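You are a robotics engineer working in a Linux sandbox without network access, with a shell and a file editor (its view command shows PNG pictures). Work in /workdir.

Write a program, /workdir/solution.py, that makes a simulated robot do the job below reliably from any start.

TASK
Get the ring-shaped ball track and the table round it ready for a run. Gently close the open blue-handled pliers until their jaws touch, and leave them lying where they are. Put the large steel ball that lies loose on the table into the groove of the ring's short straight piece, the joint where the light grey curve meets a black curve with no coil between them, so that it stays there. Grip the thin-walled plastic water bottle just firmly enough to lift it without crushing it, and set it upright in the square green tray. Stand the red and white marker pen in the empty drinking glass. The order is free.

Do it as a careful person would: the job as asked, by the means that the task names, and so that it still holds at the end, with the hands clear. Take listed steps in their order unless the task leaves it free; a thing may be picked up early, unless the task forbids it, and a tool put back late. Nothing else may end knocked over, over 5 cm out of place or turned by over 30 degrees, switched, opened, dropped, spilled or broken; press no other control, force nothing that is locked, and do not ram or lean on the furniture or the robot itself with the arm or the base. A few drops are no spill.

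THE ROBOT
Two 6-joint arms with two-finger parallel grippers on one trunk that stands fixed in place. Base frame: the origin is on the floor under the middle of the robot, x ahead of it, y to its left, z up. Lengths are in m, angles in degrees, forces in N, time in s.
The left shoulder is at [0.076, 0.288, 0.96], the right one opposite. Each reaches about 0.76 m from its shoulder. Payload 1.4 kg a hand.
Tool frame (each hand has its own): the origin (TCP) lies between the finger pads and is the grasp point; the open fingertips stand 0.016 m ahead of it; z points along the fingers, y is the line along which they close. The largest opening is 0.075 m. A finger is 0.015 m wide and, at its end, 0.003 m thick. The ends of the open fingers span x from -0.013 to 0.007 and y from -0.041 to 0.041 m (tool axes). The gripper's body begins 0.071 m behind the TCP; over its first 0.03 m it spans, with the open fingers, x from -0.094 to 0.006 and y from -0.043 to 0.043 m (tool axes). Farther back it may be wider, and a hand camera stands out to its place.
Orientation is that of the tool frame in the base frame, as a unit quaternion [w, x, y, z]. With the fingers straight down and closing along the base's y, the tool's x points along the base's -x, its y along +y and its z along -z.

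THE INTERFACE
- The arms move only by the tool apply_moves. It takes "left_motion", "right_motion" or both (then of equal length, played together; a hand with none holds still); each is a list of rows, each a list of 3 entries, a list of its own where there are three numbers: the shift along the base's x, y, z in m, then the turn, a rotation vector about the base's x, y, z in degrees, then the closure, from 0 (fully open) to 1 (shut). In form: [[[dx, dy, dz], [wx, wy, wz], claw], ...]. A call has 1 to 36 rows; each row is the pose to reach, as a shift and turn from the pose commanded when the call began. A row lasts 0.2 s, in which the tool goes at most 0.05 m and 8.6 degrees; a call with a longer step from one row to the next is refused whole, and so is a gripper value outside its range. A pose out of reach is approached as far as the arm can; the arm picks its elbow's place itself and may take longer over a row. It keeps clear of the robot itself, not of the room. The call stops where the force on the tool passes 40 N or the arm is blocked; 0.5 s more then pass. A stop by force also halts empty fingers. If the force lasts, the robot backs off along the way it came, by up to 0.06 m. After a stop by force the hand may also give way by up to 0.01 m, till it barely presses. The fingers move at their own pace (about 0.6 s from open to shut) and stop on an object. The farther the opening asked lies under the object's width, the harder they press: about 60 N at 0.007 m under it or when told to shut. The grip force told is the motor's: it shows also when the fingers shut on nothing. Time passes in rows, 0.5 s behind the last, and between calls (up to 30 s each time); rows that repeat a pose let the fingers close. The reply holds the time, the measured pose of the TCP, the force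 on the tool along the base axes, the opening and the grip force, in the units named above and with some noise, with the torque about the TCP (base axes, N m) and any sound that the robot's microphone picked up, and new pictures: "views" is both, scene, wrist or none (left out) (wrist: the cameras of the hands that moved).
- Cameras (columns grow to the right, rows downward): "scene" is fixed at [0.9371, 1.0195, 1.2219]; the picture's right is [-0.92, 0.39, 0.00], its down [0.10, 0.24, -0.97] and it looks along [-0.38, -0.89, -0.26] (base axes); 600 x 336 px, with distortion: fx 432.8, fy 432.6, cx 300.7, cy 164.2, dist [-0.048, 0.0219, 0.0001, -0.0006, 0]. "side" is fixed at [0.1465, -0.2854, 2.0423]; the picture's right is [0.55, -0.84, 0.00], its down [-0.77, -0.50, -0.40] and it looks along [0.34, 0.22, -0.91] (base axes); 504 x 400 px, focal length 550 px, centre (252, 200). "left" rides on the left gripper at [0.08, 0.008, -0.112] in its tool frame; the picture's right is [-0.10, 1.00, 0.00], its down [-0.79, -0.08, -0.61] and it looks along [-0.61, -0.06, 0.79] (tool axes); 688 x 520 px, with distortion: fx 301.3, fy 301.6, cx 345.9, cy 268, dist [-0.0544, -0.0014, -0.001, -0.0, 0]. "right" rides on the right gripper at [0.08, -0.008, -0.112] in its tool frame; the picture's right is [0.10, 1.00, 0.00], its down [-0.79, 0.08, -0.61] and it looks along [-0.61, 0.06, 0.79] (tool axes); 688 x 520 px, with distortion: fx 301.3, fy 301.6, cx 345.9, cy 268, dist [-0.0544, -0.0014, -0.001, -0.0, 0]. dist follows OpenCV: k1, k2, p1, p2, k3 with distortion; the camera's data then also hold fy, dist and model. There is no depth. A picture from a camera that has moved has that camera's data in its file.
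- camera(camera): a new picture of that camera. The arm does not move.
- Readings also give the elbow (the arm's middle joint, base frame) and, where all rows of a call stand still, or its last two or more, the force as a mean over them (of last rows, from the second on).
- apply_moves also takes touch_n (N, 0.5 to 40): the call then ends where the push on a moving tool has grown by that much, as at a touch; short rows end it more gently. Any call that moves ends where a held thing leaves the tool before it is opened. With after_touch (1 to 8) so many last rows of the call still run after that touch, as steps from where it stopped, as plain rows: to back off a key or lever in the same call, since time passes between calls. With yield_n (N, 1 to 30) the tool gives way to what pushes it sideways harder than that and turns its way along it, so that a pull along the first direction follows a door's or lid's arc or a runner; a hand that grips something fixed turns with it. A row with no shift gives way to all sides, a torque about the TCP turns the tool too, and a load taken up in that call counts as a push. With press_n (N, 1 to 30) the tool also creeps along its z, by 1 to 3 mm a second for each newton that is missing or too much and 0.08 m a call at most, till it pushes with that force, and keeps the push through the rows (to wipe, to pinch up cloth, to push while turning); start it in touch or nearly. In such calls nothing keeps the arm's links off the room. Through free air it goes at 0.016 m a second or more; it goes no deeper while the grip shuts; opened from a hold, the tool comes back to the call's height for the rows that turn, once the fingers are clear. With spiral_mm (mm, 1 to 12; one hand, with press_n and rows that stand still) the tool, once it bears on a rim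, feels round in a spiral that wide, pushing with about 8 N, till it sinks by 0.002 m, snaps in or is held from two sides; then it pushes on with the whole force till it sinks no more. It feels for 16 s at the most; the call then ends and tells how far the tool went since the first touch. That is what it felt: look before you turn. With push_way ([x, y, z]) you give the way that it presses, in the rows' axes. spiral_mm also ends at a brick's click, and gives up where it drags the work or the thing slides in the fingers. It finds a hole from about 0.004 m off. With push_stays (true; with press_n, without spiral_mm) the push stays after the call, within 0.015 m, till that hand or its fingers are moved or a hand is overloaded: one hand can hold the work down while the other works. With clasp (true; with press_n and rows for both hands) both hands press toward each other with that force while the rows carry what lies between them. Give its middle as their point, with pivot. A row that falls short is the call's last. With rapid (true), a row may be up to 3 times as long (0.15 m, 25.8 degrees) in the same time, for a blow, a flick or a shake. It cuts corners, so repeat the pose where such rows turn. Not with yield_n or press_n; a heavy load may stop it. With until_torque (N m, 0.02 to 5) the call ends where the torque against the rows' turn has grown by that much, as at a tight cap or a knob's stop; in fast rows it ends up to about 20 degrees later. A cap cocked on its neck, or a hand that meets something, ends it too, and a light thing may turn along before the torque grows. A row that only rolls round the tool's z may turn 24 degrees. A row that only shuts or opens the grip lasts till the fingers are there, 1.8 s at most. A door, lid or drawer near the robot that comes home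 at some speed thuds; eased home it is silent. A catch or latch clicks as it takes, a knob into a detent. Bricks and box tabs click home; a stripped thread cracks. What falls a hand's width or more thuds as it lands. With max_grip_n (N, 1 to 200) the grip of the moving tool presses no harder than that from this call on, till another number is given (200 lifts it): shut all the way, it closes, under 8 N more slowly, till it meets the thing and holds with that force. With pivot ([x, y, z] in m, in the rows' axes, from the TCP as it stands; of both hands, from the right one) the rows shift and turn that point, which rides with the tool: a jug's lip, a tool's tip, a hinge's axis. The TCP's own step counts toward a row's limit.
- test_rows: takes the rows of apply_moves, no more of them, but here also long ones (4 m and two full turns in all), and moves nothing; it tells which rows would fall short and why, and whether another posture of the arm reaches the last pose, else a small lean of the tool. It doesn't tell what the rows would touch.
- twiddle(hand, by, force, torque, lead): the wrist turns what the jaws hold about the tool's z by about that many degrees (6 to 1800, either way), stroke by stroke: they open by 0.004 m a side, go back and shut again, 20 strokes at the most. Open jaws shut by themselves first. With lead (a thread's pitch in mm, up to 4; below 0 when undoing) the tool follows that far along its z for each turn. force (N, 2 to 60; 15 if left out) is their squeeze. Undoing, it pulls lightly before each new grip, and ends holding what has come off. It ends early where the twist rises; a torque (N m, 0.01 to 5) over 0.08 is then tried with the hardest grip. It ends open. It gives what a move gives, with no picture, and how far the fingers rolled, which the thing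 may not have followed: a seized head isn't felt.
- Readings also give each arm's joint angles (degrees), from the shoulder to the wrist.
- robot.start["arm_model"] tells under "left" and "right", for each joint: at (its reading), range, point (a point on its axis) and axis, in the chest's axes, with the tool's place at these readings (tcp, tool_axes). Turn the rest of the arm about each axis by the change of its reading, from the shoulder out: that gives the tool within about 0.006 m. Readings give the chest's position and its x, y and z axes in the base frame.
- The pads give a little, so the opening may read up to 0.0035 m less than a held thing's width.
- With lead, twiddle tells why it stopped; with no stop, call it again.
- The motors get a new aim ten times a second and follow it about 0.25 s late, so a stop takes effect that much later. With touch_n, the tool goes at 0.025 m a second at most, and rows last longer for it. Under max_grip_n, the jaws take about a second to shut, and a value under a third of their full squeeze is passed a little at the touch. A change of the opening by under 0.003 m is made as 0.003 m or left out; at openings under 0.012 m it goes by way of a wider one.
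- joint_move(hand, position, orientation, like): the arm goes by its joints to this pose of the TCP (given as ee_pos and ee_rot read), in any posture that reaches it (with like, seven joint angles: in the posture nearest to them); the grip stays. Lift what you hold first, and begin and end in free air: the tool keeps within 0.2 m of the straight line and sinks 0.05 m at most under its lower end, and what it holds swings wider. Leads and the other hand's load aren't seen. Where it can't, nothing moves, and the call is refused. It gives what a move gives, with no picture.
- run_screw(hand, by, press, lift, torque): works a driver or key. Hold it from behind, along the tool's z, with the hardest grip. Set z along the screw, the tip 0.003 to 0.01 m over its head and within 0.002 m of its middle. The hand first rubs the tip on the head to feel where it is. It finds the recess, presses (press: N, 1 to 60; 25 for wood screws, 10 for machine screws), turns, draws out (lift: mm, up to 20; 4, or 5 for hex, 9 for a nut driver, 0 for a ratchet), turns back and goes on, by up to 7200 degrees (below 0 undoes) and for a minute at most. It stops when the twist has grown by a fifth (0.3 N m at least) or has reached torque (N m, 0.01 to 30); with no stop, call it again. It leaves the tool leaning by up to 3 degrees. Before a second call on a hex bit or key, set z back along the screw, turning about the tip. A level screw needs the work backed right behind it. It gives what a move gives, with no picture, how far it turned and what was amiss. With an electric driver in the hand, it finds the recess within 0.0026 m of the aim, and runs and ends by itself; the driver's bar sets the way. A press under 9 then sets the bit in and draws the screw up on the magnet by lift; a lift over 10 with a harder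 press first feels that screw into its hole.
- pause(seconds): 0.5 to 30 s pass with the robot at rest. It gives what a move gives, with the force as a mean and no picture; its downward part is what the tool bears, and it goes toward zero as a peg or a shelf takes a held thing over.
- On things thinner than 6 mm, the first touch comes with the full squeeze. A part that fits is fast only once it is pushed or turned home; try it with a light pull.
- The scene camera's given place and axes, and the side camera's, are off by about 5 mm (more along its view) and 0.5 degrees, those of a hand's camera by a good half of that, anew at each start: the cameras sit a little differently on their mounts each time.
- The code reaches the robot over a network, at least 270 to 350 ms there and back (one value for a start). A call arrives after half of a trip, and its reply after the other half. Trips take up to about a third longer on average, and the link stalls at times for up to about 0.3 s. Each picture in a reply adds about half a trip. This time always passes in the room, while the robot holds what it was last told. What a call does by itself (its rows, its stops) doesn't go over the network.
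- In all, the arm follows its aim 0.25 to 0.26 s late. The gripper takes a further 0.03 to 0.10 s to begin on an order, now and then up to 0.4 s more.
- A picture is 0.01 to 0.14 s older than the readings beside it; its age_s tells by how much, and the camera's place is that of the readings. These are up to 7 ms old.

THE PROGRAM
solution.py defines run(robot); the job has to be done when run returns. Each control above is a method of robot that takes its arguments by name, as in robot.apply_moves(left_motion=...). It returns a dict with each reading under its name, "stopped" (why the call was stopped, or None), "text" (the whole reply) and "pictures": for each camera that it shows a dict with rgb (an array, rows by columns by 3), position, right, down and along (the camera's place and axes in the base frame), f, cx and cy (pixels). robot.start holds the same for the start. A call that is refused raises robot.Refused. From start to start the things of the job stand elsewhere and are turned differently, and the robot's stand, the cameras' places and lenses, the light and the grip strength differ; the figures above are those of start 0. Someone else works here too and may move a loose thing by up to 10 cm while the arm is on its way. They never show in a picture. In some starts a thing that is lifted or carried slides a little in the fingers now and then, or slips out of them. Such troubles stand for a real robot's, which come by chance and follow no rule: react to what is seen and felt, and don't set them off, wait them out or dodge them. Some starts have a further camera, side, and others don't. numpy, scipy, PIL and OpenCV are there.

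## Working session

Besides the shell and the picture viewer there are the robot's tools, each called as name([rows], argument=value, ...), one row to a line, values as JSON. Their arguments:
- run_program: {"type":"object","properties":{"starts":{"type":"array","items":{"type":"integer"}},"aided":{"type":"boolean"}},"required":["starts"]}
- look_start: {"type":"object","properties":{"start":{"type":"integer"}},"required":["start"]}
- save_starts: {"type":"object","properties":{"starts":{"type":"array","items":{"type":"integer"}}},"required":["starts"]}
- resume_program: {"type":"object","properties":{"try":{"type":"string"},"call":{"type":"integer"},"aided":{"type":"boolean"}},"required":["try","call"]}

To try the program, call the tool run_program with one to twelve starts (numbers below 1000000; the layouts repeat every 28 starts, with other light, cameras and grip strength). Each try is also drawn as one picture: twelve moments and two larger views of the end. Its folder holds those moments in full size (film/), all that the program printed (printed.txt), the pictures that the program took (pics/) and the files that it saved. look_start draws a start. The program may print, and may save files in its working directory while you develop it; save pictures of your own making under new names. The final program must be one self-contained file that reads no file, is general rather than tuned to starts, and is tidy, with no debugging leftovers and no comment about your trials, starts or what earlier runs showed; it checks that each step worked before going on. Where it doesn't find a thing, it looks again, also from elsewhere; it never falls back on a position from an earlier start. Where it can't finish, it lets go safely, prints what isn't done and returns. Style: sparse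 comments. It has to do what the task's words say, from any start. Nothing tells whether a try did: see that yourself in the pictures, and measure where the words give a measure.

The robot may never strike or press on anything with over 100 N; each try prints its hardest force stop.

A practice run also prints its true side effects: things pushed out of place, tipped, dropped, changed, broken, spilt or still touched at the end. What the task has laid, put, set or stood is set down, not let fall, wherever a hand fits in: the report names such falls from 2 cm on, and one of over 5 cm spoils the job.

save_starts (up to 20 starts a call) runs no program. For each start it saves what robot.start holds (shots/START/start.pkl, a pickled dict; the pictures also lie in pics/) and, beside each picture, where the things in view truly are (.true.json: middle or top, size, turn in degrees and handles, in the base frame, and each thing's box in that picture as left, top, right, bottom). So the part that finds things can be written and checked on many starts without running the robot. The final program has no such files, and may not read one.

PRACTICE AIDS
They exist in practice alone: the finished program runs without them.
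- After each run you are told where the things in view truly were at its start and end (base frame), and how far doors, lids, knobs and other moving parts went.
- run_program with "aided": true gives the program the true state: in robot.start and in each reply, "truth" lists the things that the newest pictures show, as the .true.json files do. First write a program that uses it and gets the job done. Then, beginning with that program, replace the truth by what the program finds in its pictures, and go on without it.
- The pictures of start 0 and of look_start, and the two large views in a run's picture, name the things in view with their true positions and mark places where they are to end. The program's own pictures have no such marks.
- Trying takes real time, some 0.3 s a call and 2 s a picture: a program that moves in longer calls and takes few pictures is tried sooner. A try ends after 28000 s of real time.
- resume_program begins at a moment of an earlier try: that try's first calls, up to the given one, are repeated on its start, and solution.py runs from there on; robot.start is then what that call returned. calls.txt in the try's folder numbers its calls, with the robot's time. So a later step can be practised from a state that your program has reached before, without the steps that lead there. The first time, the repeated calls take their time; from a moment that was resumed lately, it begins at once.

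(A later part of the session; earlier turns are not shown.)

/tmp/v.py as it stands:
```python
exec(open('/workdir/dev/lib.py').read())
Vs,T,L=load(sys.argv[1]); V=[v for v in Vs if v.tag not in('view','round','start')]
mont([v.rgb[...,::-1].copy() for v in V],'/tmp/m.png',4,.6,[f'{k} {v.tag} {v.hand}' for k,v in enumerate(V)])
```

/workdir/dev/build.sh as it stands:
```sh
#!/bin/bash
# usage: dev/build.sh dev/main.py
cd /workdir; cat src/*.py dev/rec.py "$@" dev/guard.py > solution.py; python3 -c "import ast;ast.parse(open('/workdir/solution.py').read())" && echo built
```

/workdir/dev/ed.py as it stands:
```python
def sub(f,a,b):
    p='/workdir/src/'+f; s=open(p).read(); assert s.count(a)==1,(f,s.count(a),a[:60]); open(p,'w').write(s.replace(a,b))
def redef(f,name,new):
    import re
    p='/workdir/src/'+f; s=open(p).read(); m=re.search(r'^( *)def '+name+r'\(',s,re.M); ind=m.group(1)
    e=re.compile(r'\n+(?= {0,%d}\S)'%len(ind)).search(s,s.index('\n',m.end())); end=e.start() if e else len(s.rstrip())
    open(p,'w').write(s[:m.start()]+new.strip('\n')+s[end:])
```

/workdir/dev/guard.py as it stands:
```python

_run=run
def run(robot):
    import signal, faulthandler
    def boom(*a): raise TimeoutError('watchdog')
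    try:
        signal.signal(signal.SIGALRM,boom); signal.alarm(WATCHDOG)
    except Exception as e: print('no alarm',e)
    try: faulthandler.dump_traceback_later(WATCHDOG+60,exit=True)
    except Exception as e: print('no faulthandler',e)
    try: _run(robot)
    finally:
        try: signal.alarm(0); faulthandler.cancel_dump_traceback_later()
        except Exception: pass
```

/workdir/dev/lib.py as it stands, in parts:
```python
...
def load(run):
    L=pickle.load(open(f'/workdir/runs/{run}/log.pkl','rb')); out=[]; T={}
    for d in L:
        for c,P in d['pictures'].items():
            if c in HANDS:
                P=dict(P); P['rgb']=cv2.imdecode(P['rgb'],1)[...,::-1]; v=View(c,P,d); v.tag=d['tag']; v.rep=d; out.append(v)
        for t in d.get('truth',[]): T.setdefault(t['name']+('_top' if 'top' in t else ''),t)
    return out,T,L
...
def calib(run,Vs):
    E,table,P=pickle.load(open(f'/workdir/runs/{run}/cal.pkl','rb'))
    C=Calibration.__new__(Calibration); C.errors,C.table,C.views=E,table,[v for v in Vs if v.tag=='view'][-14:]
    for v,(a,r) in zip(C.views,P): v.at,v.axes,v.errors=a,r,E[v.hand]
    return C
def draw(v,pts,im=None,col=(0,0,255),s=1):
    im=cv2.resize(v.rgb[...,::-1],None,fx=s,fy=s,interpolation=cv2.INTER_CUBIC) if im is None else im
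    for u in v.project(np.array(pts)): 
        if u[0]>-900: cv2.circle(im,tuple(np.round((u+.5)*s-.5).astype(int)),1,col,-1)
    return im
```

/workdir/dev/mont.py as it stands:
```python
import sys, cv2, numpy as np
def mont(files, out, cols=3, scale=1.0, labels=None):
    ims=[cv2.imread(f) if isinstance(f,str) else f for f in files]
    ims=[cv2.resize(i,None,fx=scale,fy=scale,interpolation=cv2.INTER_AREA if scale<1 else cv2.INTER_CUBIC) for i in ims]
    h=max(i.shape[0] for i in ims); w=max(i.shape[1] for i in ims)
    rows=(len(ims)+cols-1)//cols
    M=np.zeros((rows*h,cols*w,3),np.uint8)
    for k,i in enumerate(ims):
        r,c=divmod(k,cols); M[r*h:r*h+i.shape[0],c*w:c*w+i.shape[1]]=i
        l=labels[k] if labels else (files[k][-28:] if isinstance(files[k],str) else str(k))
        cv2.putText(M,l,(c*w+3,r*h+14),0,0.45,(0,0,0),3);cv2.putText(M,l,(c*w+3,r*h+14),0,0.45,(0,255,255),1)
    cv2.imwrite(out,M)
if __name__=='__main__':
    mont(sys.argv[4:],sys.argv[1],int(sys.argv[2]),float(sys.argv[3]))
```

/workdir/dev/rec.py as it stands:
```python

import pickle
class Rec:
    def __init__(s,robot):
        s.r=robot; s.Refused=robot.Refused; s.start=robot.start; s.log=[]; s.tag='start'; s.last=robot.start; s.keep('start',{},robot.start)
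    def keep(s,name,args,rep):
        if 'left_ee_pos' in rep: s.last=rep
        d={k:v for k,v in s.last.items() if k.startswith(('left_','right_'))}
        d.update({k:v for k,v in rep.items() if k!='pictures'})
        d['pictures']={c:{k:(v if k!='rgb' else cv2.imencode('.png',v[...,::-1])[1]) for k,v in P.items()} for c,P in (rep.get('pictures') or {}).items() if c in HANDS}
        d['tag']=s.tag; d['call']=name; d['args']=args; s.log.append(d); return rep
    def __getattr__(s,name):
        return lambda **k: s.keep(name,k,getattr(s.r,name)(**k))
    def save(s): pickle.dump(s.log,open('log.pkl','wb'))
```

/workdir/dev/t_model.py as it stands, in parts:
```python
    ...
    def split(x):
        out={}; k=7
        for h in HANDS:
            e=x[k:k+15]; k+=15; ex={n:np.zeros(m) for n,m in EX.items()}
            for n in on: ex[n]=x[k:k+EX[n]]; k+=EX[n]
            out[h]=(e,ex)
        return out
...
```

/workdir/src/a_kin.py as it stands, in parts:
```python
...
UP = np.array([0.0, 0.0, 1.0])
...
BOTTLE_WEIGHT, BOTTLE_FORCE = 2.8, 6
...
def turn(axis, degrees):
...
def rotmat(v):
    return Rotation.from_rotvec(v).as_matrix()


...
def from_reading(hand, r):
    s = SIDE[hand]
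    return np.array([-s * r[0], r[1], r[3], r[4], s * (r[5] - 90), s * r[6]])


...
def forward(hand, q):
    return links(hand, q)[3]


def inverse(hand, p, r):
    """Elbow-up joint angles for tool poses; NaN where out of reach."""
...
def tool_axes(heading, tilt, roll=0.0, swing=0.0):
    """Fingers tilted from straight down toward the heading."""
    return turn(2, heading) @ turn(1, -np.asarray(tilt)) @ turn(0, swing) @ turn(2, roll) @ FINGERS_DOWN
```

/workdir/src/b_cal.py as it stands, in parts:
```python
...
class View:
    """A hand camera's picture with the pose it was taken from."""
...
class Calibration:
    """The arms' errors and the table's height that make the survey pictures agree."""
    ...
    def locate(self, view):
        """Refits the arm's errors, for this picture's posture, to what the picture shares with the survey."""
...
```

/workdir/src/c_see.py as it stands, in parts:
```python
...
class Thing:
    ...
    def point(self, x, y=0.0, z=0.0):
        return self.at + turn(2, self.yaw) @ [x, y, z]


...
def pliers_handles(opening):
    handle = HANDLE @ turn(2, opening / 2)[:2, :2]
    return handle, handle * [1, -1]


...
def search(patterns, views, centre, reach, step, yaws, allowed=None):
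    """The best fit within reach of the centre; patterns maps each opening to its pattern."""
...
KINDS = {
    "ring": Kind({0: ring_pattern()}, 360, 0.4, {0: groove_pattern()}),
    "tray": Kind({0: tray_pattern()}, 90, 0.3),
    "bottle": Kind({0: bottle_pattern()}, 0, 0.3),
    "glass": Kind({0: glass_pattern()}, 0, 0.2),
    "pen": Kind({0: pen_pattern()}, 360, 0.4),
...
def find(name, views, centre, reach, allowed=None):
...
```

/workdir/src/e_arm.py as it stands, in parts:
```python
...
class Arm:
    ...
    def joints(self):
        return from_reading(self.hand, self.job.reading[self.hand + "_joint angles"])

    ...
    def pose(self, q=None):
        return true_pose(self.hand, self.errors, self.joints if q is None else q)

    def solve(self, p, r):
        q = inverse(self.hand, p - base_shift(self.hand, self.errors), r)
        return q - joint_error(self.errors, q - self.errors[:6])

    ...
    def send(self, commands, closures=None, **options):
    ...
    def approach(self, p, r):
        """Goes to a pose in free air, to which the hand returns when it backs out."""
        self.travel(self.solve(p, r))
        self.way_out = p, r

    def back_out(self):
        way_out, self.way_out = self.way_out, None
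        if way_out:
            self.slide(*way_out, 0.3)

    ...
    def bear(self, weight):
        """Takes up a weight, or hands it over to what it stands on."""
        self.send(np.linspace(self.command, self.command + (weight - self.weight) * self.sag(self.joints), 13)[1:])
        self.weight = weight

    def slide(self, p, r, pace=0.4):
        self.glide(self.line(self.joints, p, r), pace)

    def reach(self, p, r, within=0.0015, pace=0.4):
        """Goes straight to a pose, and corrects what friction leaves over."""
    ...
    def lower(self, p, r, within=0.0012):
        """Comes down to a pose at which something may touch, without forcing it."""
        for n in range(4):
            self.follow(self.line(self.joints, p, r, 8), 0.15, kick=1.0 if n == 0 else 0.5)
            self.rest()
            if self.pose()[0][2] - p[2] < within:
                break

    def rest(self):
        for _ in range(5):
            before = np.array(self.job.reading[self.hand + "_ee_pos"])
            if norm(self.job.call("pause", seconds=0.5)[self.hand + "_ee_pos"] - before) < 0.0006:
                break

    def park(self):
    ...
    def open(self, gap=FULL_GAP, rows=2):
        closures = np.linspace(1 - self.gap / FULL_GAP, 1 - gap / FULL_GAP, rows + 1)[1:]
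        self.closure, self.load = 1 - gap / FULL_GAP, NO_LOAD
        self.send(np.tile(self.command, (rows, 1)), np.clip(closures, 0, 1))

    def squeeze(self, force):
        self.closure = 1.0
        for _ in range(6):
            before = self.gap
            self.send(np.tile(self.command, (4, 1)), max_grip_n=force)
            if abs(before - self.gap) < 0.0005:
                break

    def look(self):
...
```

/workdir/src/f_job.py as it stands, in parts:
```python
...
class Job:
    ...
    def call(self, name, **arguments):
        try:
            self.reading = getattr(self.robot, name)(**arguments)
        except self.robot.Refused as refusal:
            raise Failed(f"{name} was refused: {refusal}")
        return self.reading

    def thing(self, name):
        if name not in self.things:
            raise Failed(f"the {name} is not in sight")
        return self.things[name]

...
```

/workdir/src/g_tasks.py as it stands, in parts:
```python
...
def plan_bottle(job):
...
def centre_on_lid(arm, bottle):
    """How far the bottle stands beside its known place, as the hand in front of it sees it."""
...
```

View /tmp/m.png

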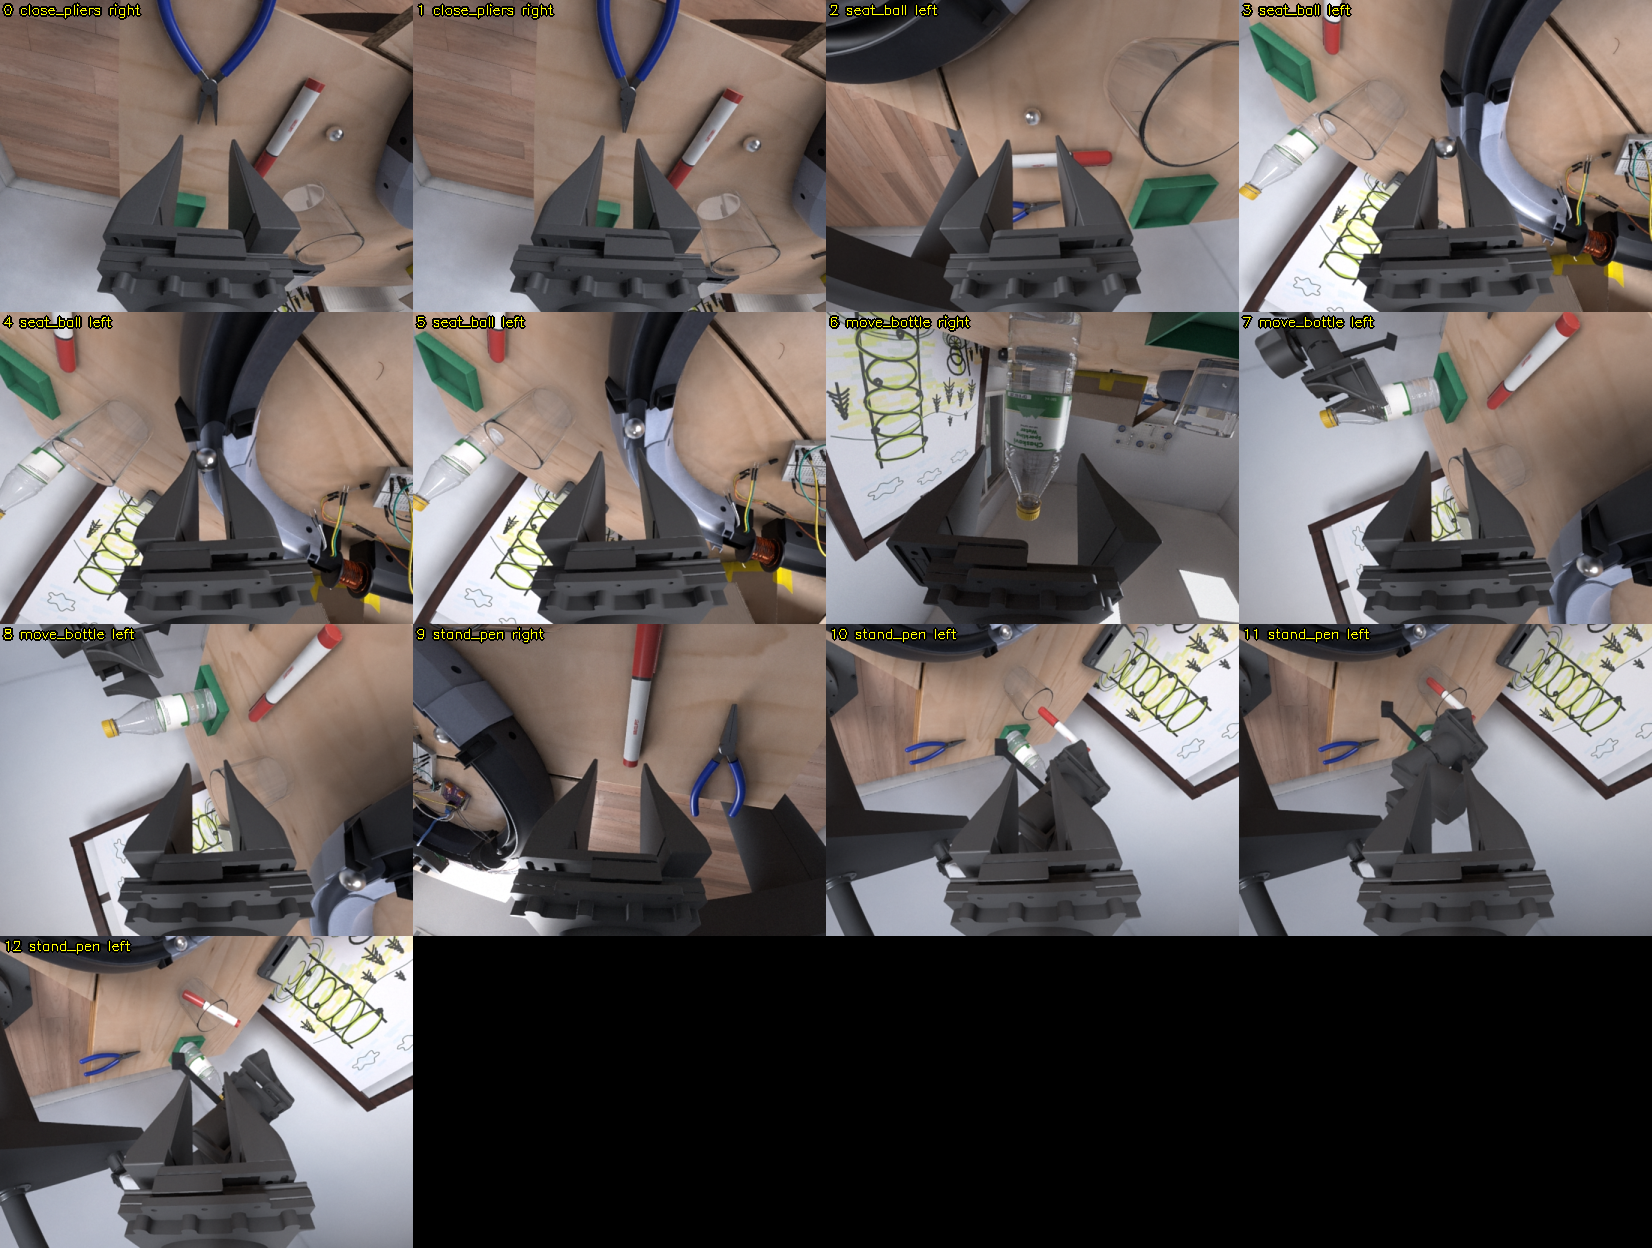

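```bash
cd /workdir
head -5 runs/012_start2/calls.txt | cut -c1-150; sed -n 135,140p runs/012_start2/calls.txt | cut -c1-150; cat > dev/restore.py <<'E'

def restore(b,run,k):
    job=Job(b); L=pickle.load(open(f'/workdir/runs/{run}/log.pkl','rb')); V=[]
    for d in L[:k+1]:
        A=d['args']
        for c,P in d['pictures'].items():
            if d['tag'] in('view','round'): P=dict(P); P['rgb']=cv2.imdecode(P['rgb'],1)[...,::-1]; v=View(c,P,d); v.tag=d['tag']; V.append(v)
        if d['call']=='joint_move': job.arms[A['hand']].command=from_reading(A['hand'],A['like'])
        for h,a in job.arms.items():
            if h+'_motion' in A:
                s,w,a.closure=A[h+'_motion'][-1]; p,r=forward(h,a.command); a.command=inverse(h,p+s,rotmat(np.radians(w))@r)
                if d.get('stopped'): a.command=from_reading(h,d[h+'_joint angles'])
    C=Calibration.__new__(Calibration); C.errors,C.table,P=pickle.load(open(f'/workdir/runs/{run}/cal.pkl','rb')); C.views=[v for v in V if v.tag=='view'][-14:]
    for v,(a,r) in zip(C.views,P): v.at,v.axes,v.errors=a,r,C.errors[v.hand]
    job.calibration=C; R=[v for v in V if v.tag=='round'][-4:]
    for v in R: C.locate(v)
    for h,a in job.arms.items(): a.errors=C.errors[h]
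    job.things={n:t for n in KINDS if (t:=find(n,R,np.array([.6,0,C.table]),.33))}
    return job
def tru(job,name): return [(t.get('centre',t.get('top')),t.get('now',t.get('tilt',t.get('yaw')))) for t in job.reading['truth'] if t['name']==name]
E
cat > dev/y3.py <<'E'
WATCHDOG=600
def run(robot):
    import traceback
    b=Rec(robot)
    try:
        job=restore(b,'012_start2',137); arm=job.arms['left']; b.tag='press'; arm.look(); job.call('pause',seconds=.5)
        print([t for t in job.reading['truth'] if 'ball' in t['name'] or 'straight' in t['name']])
        ring=job.things['ring']; r=turn(2,ring.yaw)@turn(0,-12)@tool_axes(0,15); ball=ring.point(-.003,.0015,.059)
        arm.open(.005); p=ball-(.009+.016)*r[:,2]
        arm.reach(p-.015*r[:,2],r); arm.lower(p,r); arm.look()
        for k in range(5):
            q=arm.solve(arm.pose(arm.command)[0]+.012*r[:,2],arm.pose(arm.command)[1]); arm.send(np.linspace(arm.command,q,6)[1:]); arm.rest()
            print(k,job.reading['left_mean force'],arm.pose()[0],tru(job,'large steel ball'),tru(job,'straight track groove'))
        arm.look()
        arm.send(np.linspace(arm.command,arm.solve(p-.04*r[:,2],r),12)[1:]); arm.look(); job.call('pause',seconds=.5); print(tru(job,'large steel ball'))
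        arm.park()
        arm,p,r,away=plan_bottle(job); arm.open(); arm.approach(p+away,r); p=p+centre_on_lid(arm,job.thing('bottle'))
        for share in (.5,0): arm.reach(p+share*away,r,within=.002,pace=.2)
        for f in (4,6,8,10,12,15,18,21,25,30,35,40,50):
            arm.squeeze(f); print(f,arm.gap,job.reading['right_grip_force'],[l for l in job.reading['text'].split('\n') if not l.startswith(('left','right','time','chest'))],[{k:v for k,v in t.items() if k not in('box','name','foot_top_z','centre')} for t in job.reading['truth'] if t['name']=='water bottle'])
        arm.look(); arm.open(); arm.back_out(); arm.look()
    except Exception: traceback.print_exc()
    finally: b.save()
E
dev/build.sh dev/restore.py dev/y3.py
```

```text
1 2.5 s apply_moves
2 3.6 s joint_move
3 6.3 s apply_moves
4 7.3 s joint_move
5 12.3 s apply_moves
135 302.5 s apply_moves
136 303.8 s pause
137 304.1 s camera
138 308.6 s apply_moves
139 309.7 s joint_move
140 310.8 s joint_move
built
```

resume_program(try="012_start2", call=137, aided=true)

```text
start 2: the program ran to its end; ended at 420 s after 66 calls; force stops 0; side effects: none; picture: runs/013_start2/film.png
truly, at the start (base frame, m): pliers handle middle [0.339, -0.009, 0.755], turned to 25.0 degrees (shut 0.0, open 30.0); large steel ball middle [0.5, 0.095, 0.759], turned -144.0 degrees; straight track groove top [0.584, 0.192, 0.791], turned -10.0 degrees; water bottle middle [0.668, -0.209, 0.856], turned -46.0 degrees; pin tray top [0.53, -0.163, 0.752], turned -135.0 degrees; marker pen middle [0.474, 0.036, 0.759], turned -46.0 degrees; rinsing glass middle [0.598, 0.04, 0.796], turned -179.0 degrees; steel ball middle [0.443, 0.376, 0.798], turned -135.0 degrees; speckled track curve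 middle [0.483, 0.266, 0.787], turned -135.0 degrees; taped coil middle [0.446, 0.4, 0.789], turned -98.0 degrees; coil lead middle [0.412, 0.424, 0.796]; sensor wire middle [0.51, 0.366, 0.791]; jumper wire middle [0.586, 0.385, 0.796]; jumper wire middle [0.598, 0.368, 0.799]; pin tray middle [0.53, -0.163, 0.76], turned -135.0 degrees; jumper wire middle [0.601, 0.38, 0.791]
truly, at the end (base frame, m): pliers handle middle [0.339, 0.004, 0.755], turned to -0.0 degrees (shut 0.0, open 30.0); large steel ball middle [0.564, 0.189, 0.808], turned -144.0 degrees; straight track groove top [0.564, 0.188, 0.791], turned -12.0 degrees; water bottle middle [0.668, -0.208, 0.856], turned -47.0 degrees; pin tray top [0.53, -0.163, 0.752], turned -135.0 degrees; marker pen middle [0.474, 0.036, 0.759], turned -46.0 degrees; rinsing glass middle [0.598, 0.04, 0.796], turned -179.0 degrees; lid middle [0.668, -0.208, 0.96], turned -47.0 degrees; pin tray middle [0.53, -0.163, 0.76], turned -135.0 degrees; taped coil middle [0.446, 0.4, 0.789], turned -99.0 degrees; tare button middle [0.829, -0.048, 0.775], slid to -0.0 (shut 0.0, open 0.002); speckled track curve middle [0.467, 0.266, 0.787], turned -138.0 degrees; jumper pin middle [0.546, 0.377, 0.769], turned 5.0 degrees; jumper pin middle [0.546, 0.372, 0.769], turned 5.0 degrees; charcoal track curve middle [0.525, 0.519, 0.783], turned -135.0 degrees; sensor wire middle [0.389, 0.597, 0.754]
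truly, parts that move: pliers handle turns from 0 (shut) to 30 (open) degrees: 25 at the start, -0 to 25 on the way, -0 at the end; tare button slides from 0 (shut) to 2 (open) mm: -0 at the start, -0 to -0 on the way, -0 at the end; scale power button slides from 0 (shut) to 2 (open) mm: -0 at the start, -0 to -0 on the way, -0 at the end
[{'name': 'large steel ball', 'centre': [0.581, 0.191, 0.809], 'size': [0.018, 0.018, 0.018], 'yaw': -20.0, 'tilt': 61, 'foot_top_z': [0.797, 0.822]}, {'name': 'straight track groove', 'top': [0.584, 0.189, 0.791], 'size': [0.04, 0.017], 'yaw': -9.0}, {'name': 'straight track piece', 'centre': [0.583, 0.184, 0.781], 'size': [0.043, 0.058, 0.063], 'yaw': -9.0, 'tilt': 0, 'foot_top_z': [0.75, 0.813]}]
0 [-7.94, 2.02, 3.26] [0.58186631 0.19520799 0.8325538 ] [([0.582, 0.19, 0.809], 59)] [([0.584, 0.189, 0.791], -10.0)]
1 [-5.61, 2.22, 6.63] [0.58554949 0.19451687 0.83162869] [([0.583, 0.19, 0.809], 54)] [([0.584, 0.188, 0.791], -10.0)]
2 [1.6, 0.46, 3.83] [0.59582255 0.18878344 0.80815939] [([0.576, 0.19, 0.808], 98)] [([0.573, 0.189, 0.791], -11.0)]
3 [-7.52, 2.41, 6.01] [0.59667581 0.18782161 0.80722824] [([0.577, 0.19, 0.808], 97)] [([0.574, 0.189, 0.791], -11.0)]
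4 [-7.12, 2.6, 8.25] [0.60035654 0.1859733  0.80670729] [([0.581, 0.188, 0.809], 97)] [([0.577, 0.188, 0.792], -12.0)]
[([0.564, 0.189, 0.808], 69)]
   bottle plan right 0.36 [0.    0.    0.112] [ 0.85286853  0.49240388 -0.17364818]
   lid off [-0.01397028 -0.007618    0.        ] -0.01587193577468954
4 0.0609 5.2 [] [{'size': [0.064, 0.064, 0.213], 'yaw': -46.0, 'tilt': 0}]
6 0.0609 5.0 [] [{'size': [0.064, 0.064, 0.213], 'yaw': -46.0, 'tilt': 0}]
8 0.0609 5.2 [] [{'size': [0.064, 0.064, 0.213], 'yaw': -46.0, 'tilt': 0}]
10 0.0606 10.0 [] [{'size': [0.064, 0.064, 0.213], 'yaw': -46.0, 'tilt': 0}]
12 0.0606 10.3 [] [{'size': [0.064, 0.064, 0.213], 'yaw': -46.0, 'tilt': 0}]
15 0.06 13.7 [] [{'size': [0.064, 0.064, 0.213], 'yaw': -46.0, 'tilt': 0}]
18 0.06 14.9 [] [{'size': [0.064, 0.064, 0.213], 'yaw': -46.0, 'tilt': 0}]
21 0.0597 19.4 [] [{'size': [0.064, 0.064, 0.213], 'yaw': -46.0, 'tilt': 0}]
25 0.0591 24.5 [] [{'size': [0.064, 0.064, 0.213], 'yaw': -46.0, 'tilt': 0}]
30 0.0588 29.7 [] [{'size': [0.064, 0.064, 0.213], 'yaw': -46.0, 'tilt': 0}]
35 0.0588 29.9 [] [{'size': [0.064, 0.064, 0.213], 'yaw': -46.0, 'tilt': 0}]
40 0.0588 29.7 [] [{'size': [0.064, 0.064, 0.213], 'yaw': -46.0, 'tilt': 0}]
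50 0.0576 53.0 [] [{'size': [0.064, 0.064, 0.213], 'yaw': -46.0, 'tilt': 0}]
```

```bash
cd /workdir; python3 /tmp/v.py 013_start2; cat > dev/y4.py <<'E'
WATCHDOG=600
def run(robot):
    import traceback
    b=Rec(robot)
    try:
        job=restore(b,'012_start5',148); arm=job.arms['right']; b.tag='lift'; p,r=arm.pose()
        for f in (6,6,10,15):
          try:
            arm.squeeze(f); print('force',f,arm.gap,job.reading['right_grip_force'])
            arm.bear(BOTTLE_WEIGHT); print(' bear',np.round(arm.pose()[0]-p,4),tru(job,'water bottle'),arm.gap,job.reading['right_grip_force'])
            for z in (.006,.012,.02):
                arm.slide(p+z*UP,r,.1); arm.rest(); print(' ',np.round(arm.pose()[0]-p,4),tru(job,'water bottle'),arm.gap,job.reading['right_grip_force'],job.reading['right_mean force'])
            job.call('pause',seconds=5); print(' ',np.round(arm.pose()[0]-p,4),tru(job,'water bottle'))
            arm.lower(p,r,.004); arm.bear(0)
          except Failed as e: print(e); arm.weight=0
          arm.open(); arm.reach(p,r,.002)
    except Exception: traceback.print_exc()
    finally: b.save()
E
dev/build.sh dev/restore.py dev/y4.py
```

```text
built
```

View /tmp/m.png

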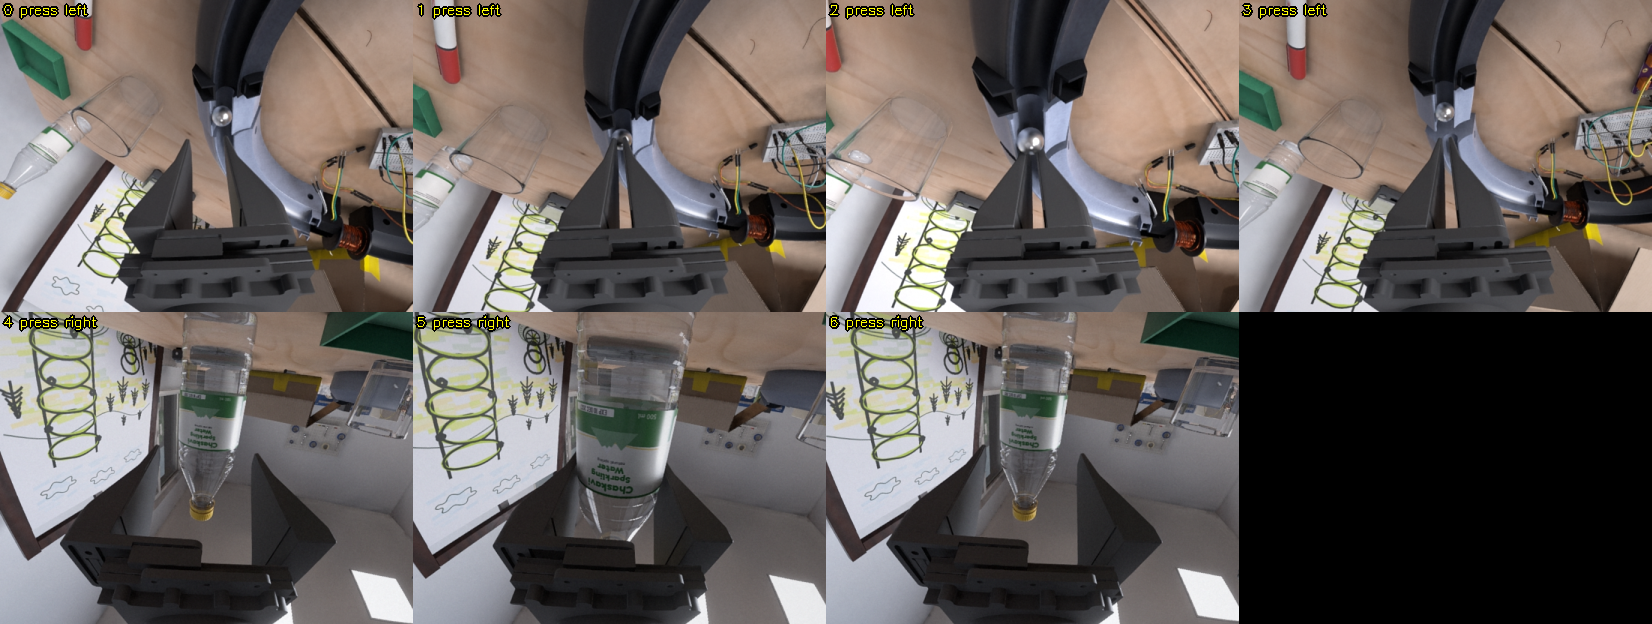

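resume_program(try="012_start5", call=148, aided=true)

```text
start 5: the program ran to its end; ended at 709 s after 146 calls; force stops 0; side effects: water bottle is still touched; picture: runs/014_start5/film.png
truly, at the start (base frame, m): pliers handle middle [0.374, 0.027, 0.755], turned to 25.0 degrees (shut 0.0, open 30.0); large steel ball middle [0.53, 0.16, 0.759], turned 2.0 degrees; straight track groove top [0.62, 0.227, 0.791], turned -10.0 degrees; water bottle middle [0.753, -0.1, 0.856], turned -116.0 degrees; pin tray top [0.566, -0.127, 0.752], turned -135.0 degrees; marker pen middle [0.506, 0.046, 0.759], turned 138.0 degrees; rinsing glass middle [0.686, 0.055, 0.796], turned -140.0 degrees; long-nose pliers middle [0.41, 0.057, 0.755], turned -45.0 degrees; speckled track curve middle [0.518, 0.301, 0.787], turned -135.0 degrees; steel ball middle [0.478, 0.411, 0.798], turned -135.0 degrees; coil lead middle [0.448, 0.459, 0.796]; taped coil middle [0.482, 0.435, 0.789], turned -98.0 degrees; sensor wire middle [0.545, 0.402, 0.791]; straight track piece middle [0.619, 0.223, 0.781], turned -10.0 degrees; pin tray middle [0.566, -0.127, 0.76], turned -135.0 degrees; sensor wire middle [0.546, 0.414, 0.792]
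truly, at the end (base frame, m): pliers handle middle [0.374, 0.027, 0.755], turned to 25.0 degrees (shut 0.0, open 30.0); large steel ball middle [0.616, 0.225, 0.809], turned 110.0 degrees; straight track groove top [0.619, 0.223, 0.791], turned -9.0 degrees; water bottle middle [0.741, -0.091, 0.857], turned -128.0 degrees; pin tray top [0.566, -0.127, 0.752], turned -135.0 degrees; marker pen middle [0.506, 0.046, 0.759], turned 138.0 degrees; rinsing glass middle [0.686, 0.055, 0.796], turned -140.0 degrees; lid middle [0.741, -0.091, 0.96], turned -128.0 degrees; tare button middle [0.864, -0.013, 0.775], slid to -0.0 (shut 0.0, open 0.002); pin tray middle [0.566, -0.127, 0.76], turned -135.0 degrees; parts scale middle [0.94, -0.021, 0.764], turned -135.0 degrees; scale power button middle [0.932, 0.055, 0.775], slid to -0.0 (shut 0.0, open 0.002); coil lead middle [0.448, 0.459, 0.796]; steel ball middle [0.478, 0.411, 0.798], turned -135.0 degrees; taped coil middle [0.482, 0.435, 0.789], turned -98.0 degrees; sensor wire middle [0.545, 0.402, 0.791]
truly, parts that move: pliers handle turns from 0 (shut) to 30 (open) degrees: 25 at the start, 25 to 25 on the way, 25 at the end; tare button slides from 0 (shut) to 2 (open) mm: -0 at the start, -0 to -0 on the way, -0 at the end; scale power button slides from 0 (shut) to 2 (open) mm: -0 at the start, -0 to -0 on the way, -0 at the end
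force 6 0.0617 10.2
 bear [0.0004 0.0005 0.001 ] [([0.752, -0.099, 0.857], 0)] 0.0617 10.5
  [-0.0001 -0.0001  0.0018] [([0.752, -0.1, 0.857], 0)] 0.0617 9.8 [5.92, 1.14, -4.99]
  [0.0014 0.0008 0.0283] [([0.749, -0.102, 0.857], 2)] 0.0609 8.6 [7.77, 1.59, -0.02]
  [0.0016 0.0004 0.0274] [([0.749, -0.102, 0.857], 2)] 0.0609 8.4 [0.07, -0.14, -0.14]
  [0.0014 0.0003 0.0266] [([0.749, -0.102, 0.857], 2)]
the right arm stopped: stopped in row 12 (right hand): the arm was blocked; the commanded pose is now the measured one
force 6 0.0613 9.7
 bear [0.0074 0.0014 0.0102] [([0.756, -0.1, 0.857], 1)] 0.0611 9.7
  [0.0106 0.005  0.0356] [([0.76, -0.098, 0.88], 1)] 0.0611 9.1 [9.44, 1.45, -4.99]
  [-0.0057 -0.0014  0.0138] [([0.743, -0.103, 0.858], 3)] 0.0611 9.2 [8.4, 1.54, -4.61]
  [0.0179 0.0044 0.0724] [([0.767, -0.099, 0.918], 2)] 0.0611 9.8 [-9.16, -1.84, -1.83]
  [0.018  0.0044 0.0719] [([0.767, -0.099, 0.918], 2)]
force 10 0.0624 9.4
 bear [-0.0211 -0.0061 -0.0492] [([0.74, -0.104, 0.857], 2)] 0.0622 7.6
  [0.0325 0.0084 0.1317] [([0.779, -0.09, 1.035], 20)] 0.0609 10.5 [-2.89, -0.81, -0.38]
  [0.0124 0.0066 0.0709] [([0.76, -0.093, 0.97], 11)] 0.0607 7.8 [9.1, 1.7, -4.43]
  [-0.0105 -0.0009  0.0267] [([0.742, -0.098, 0.919], 5)] 0.0607 7.5 [6.07, 1.37, -4.72]
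  [-0.0108 -0.001   0.026 ] [([0.742, -0.098, 0.919], 5)]
force 15 0.0611 11.2
 bear [-0.0236 -0.0088 -0.0417] [([0.744, -0.096, 0.857], 1)] 0.0611 9.9
  [-0.0437 -0.0037 -0.0439] [([0.727, -0.095, 0.857], 1)] 0.0601 13.5 [-2.88, -1.4, 5.5]
  [0.0239 0.0066 0.1074] [([0.778, -0.084, 1.009], 14)] 0.0601 13.5 [-2.03, -0.56, -1.74]
  [0.0157 0.0041 0.0745] [([0.773, -0.086, 0.975], 11)] 0.0601 13.4 [7.61, 1.39, -3.47]
  [0.0157 0.0041 0.0757] [([0.773, -0.086, 0.975], 11)]
```

```bash
cd /workdir
cat > /tmp/b.py <<'E'
exec(open('/workdir/dev/lib.py').read())
ims=[]
for run in ('012_start5','012_start4','012_start2'):
    Vs,T,L=load(run); C=calib(run,Vs); R=[v for v in Vs if v.tag=='round'][:4]
    for v in R: C.locate(v)
    pl=find('pliers',R,np.array([.45,0,C.table]),.12); print(pl)
    for v in [v for v in Vs if v.tag=='close_pliers']:
        C.locate(v); print('  ',v.support,search(KINDS['pliers'].patterns,[v],pl.at,.012,.003,np.arange(0,360,5)),find('pliers',[v],pl.at,.012))
        ims.append(draw(v,[pl.point(x,y,.005) for h in pliers_handles(pl.opening) for x,y in h]))
    print([(d['call'],d['right_finger_gap'],d['right_grip_force']) for d in L if d['tag'] in('close_pliers','move_bottle') and d['right_grip_force']>2 and d['call']!='pause'])
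mont(ims,'/tmp/m.png',3,.8)
E
OMP_NUM_THREADS=1 python3 /tmp/b.py | cut -c1-330
```

```text
Thing(at=array([0.4242, 0.0252, 0.7474]), yaw=327.0, score=0.7712312936782837, opening=24)
   177 Thing(at=array([0.4272, 0.0252, 0.7474]), yaw=330.0, score=0.36447644233703613, opening=14) None
[('apply_moves', 0.0617, 9.9), ('apply_moves', 0.0617, 9.2), ('apply_moves', 0.0617, 10.0), ('apply_moves', 0.0363, 10.6)]
Thing(at=array([ 0.4602, -0.0108,  0.7474]), yaw=327.0, score=0.7691923379898071, opening=24)
   414 Thing(at=array([ 0.4602, -0.0078,  0.7474]), yaw=330.0, score=0.5744034051895142, opening=25) Thing(at=array([ 0.4638, -0.0108,  0.7474]), yaw=329.0, score=0.5744034051895142, opening=22)
   317 Thing(at=array([ 0.4572, -0.0048,  0.7474]), yaw=330.0, score=0.46153348684310913, opening=3) Thing(at=array([ 0.462 , -0.0096,  0.7474]), yaw=328.5, score=0.46153348684310913, opening=-2)
[('apply_moves', 0.0089, 7.2), ('apply_moves', 0.0089, 6.9), ('apply_moves', 0.062, 9.7), ('apply_moves', 0.062, 10.1), ('apply_moves', 0.062, 9.9), ('apply_moves', 0.062, 9.5), ('apply_moves', 0.062, 9.7), ('apply_moves', 0.062, 9.4), ('apply_moves', 0.062, 9.8), ('camera', 0.062, 9.8), ('apply_moves', 0.062, 9.7), ('apply_move
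Thing(at=array([ 0.3888, -0.0072,  0.7494]), yaw=326.0, score=0.7723941802978516, opening=24)
   499 Thing(at=array([ 0.3888, -0.0072,  0.7494]), yaw=325.0, score=0.5983555912971497, opening=25) Thing(at=array([ 0.3924, -0.0042,  0.7494]), yaw=330.0, score=0.5983555912971497, opening=22)
   445 Thing(at=array([ 0.3888, -0.0012,  0.7494]), yaw=330.0, score=0.506729006767273, opening=3) Thing(at=array([ 0.3918, -0.0054,  0.7494]), yaw=327.5, score=0.506729006767273, opening=-2)
[('apply_moves', 0.0093, 25.4), ('apply_moves', 0.0093, 25.6), ('apply_moves', 0.0612, 5.5), ('apply_moves', 0.0612, 6.0), ('apply_moves', 0.0612, 5.6), ('apply_moves', 0.0612, 5.8), ('apply_moves', 0.0612, 5.7), ('apply_moves', 0.0612, 5.8), ('camera', 0.0612, 5.8), ('apply_moves', 0.0612, 5.5), ('apply_moves', 0.0612, 5.3), ('
```

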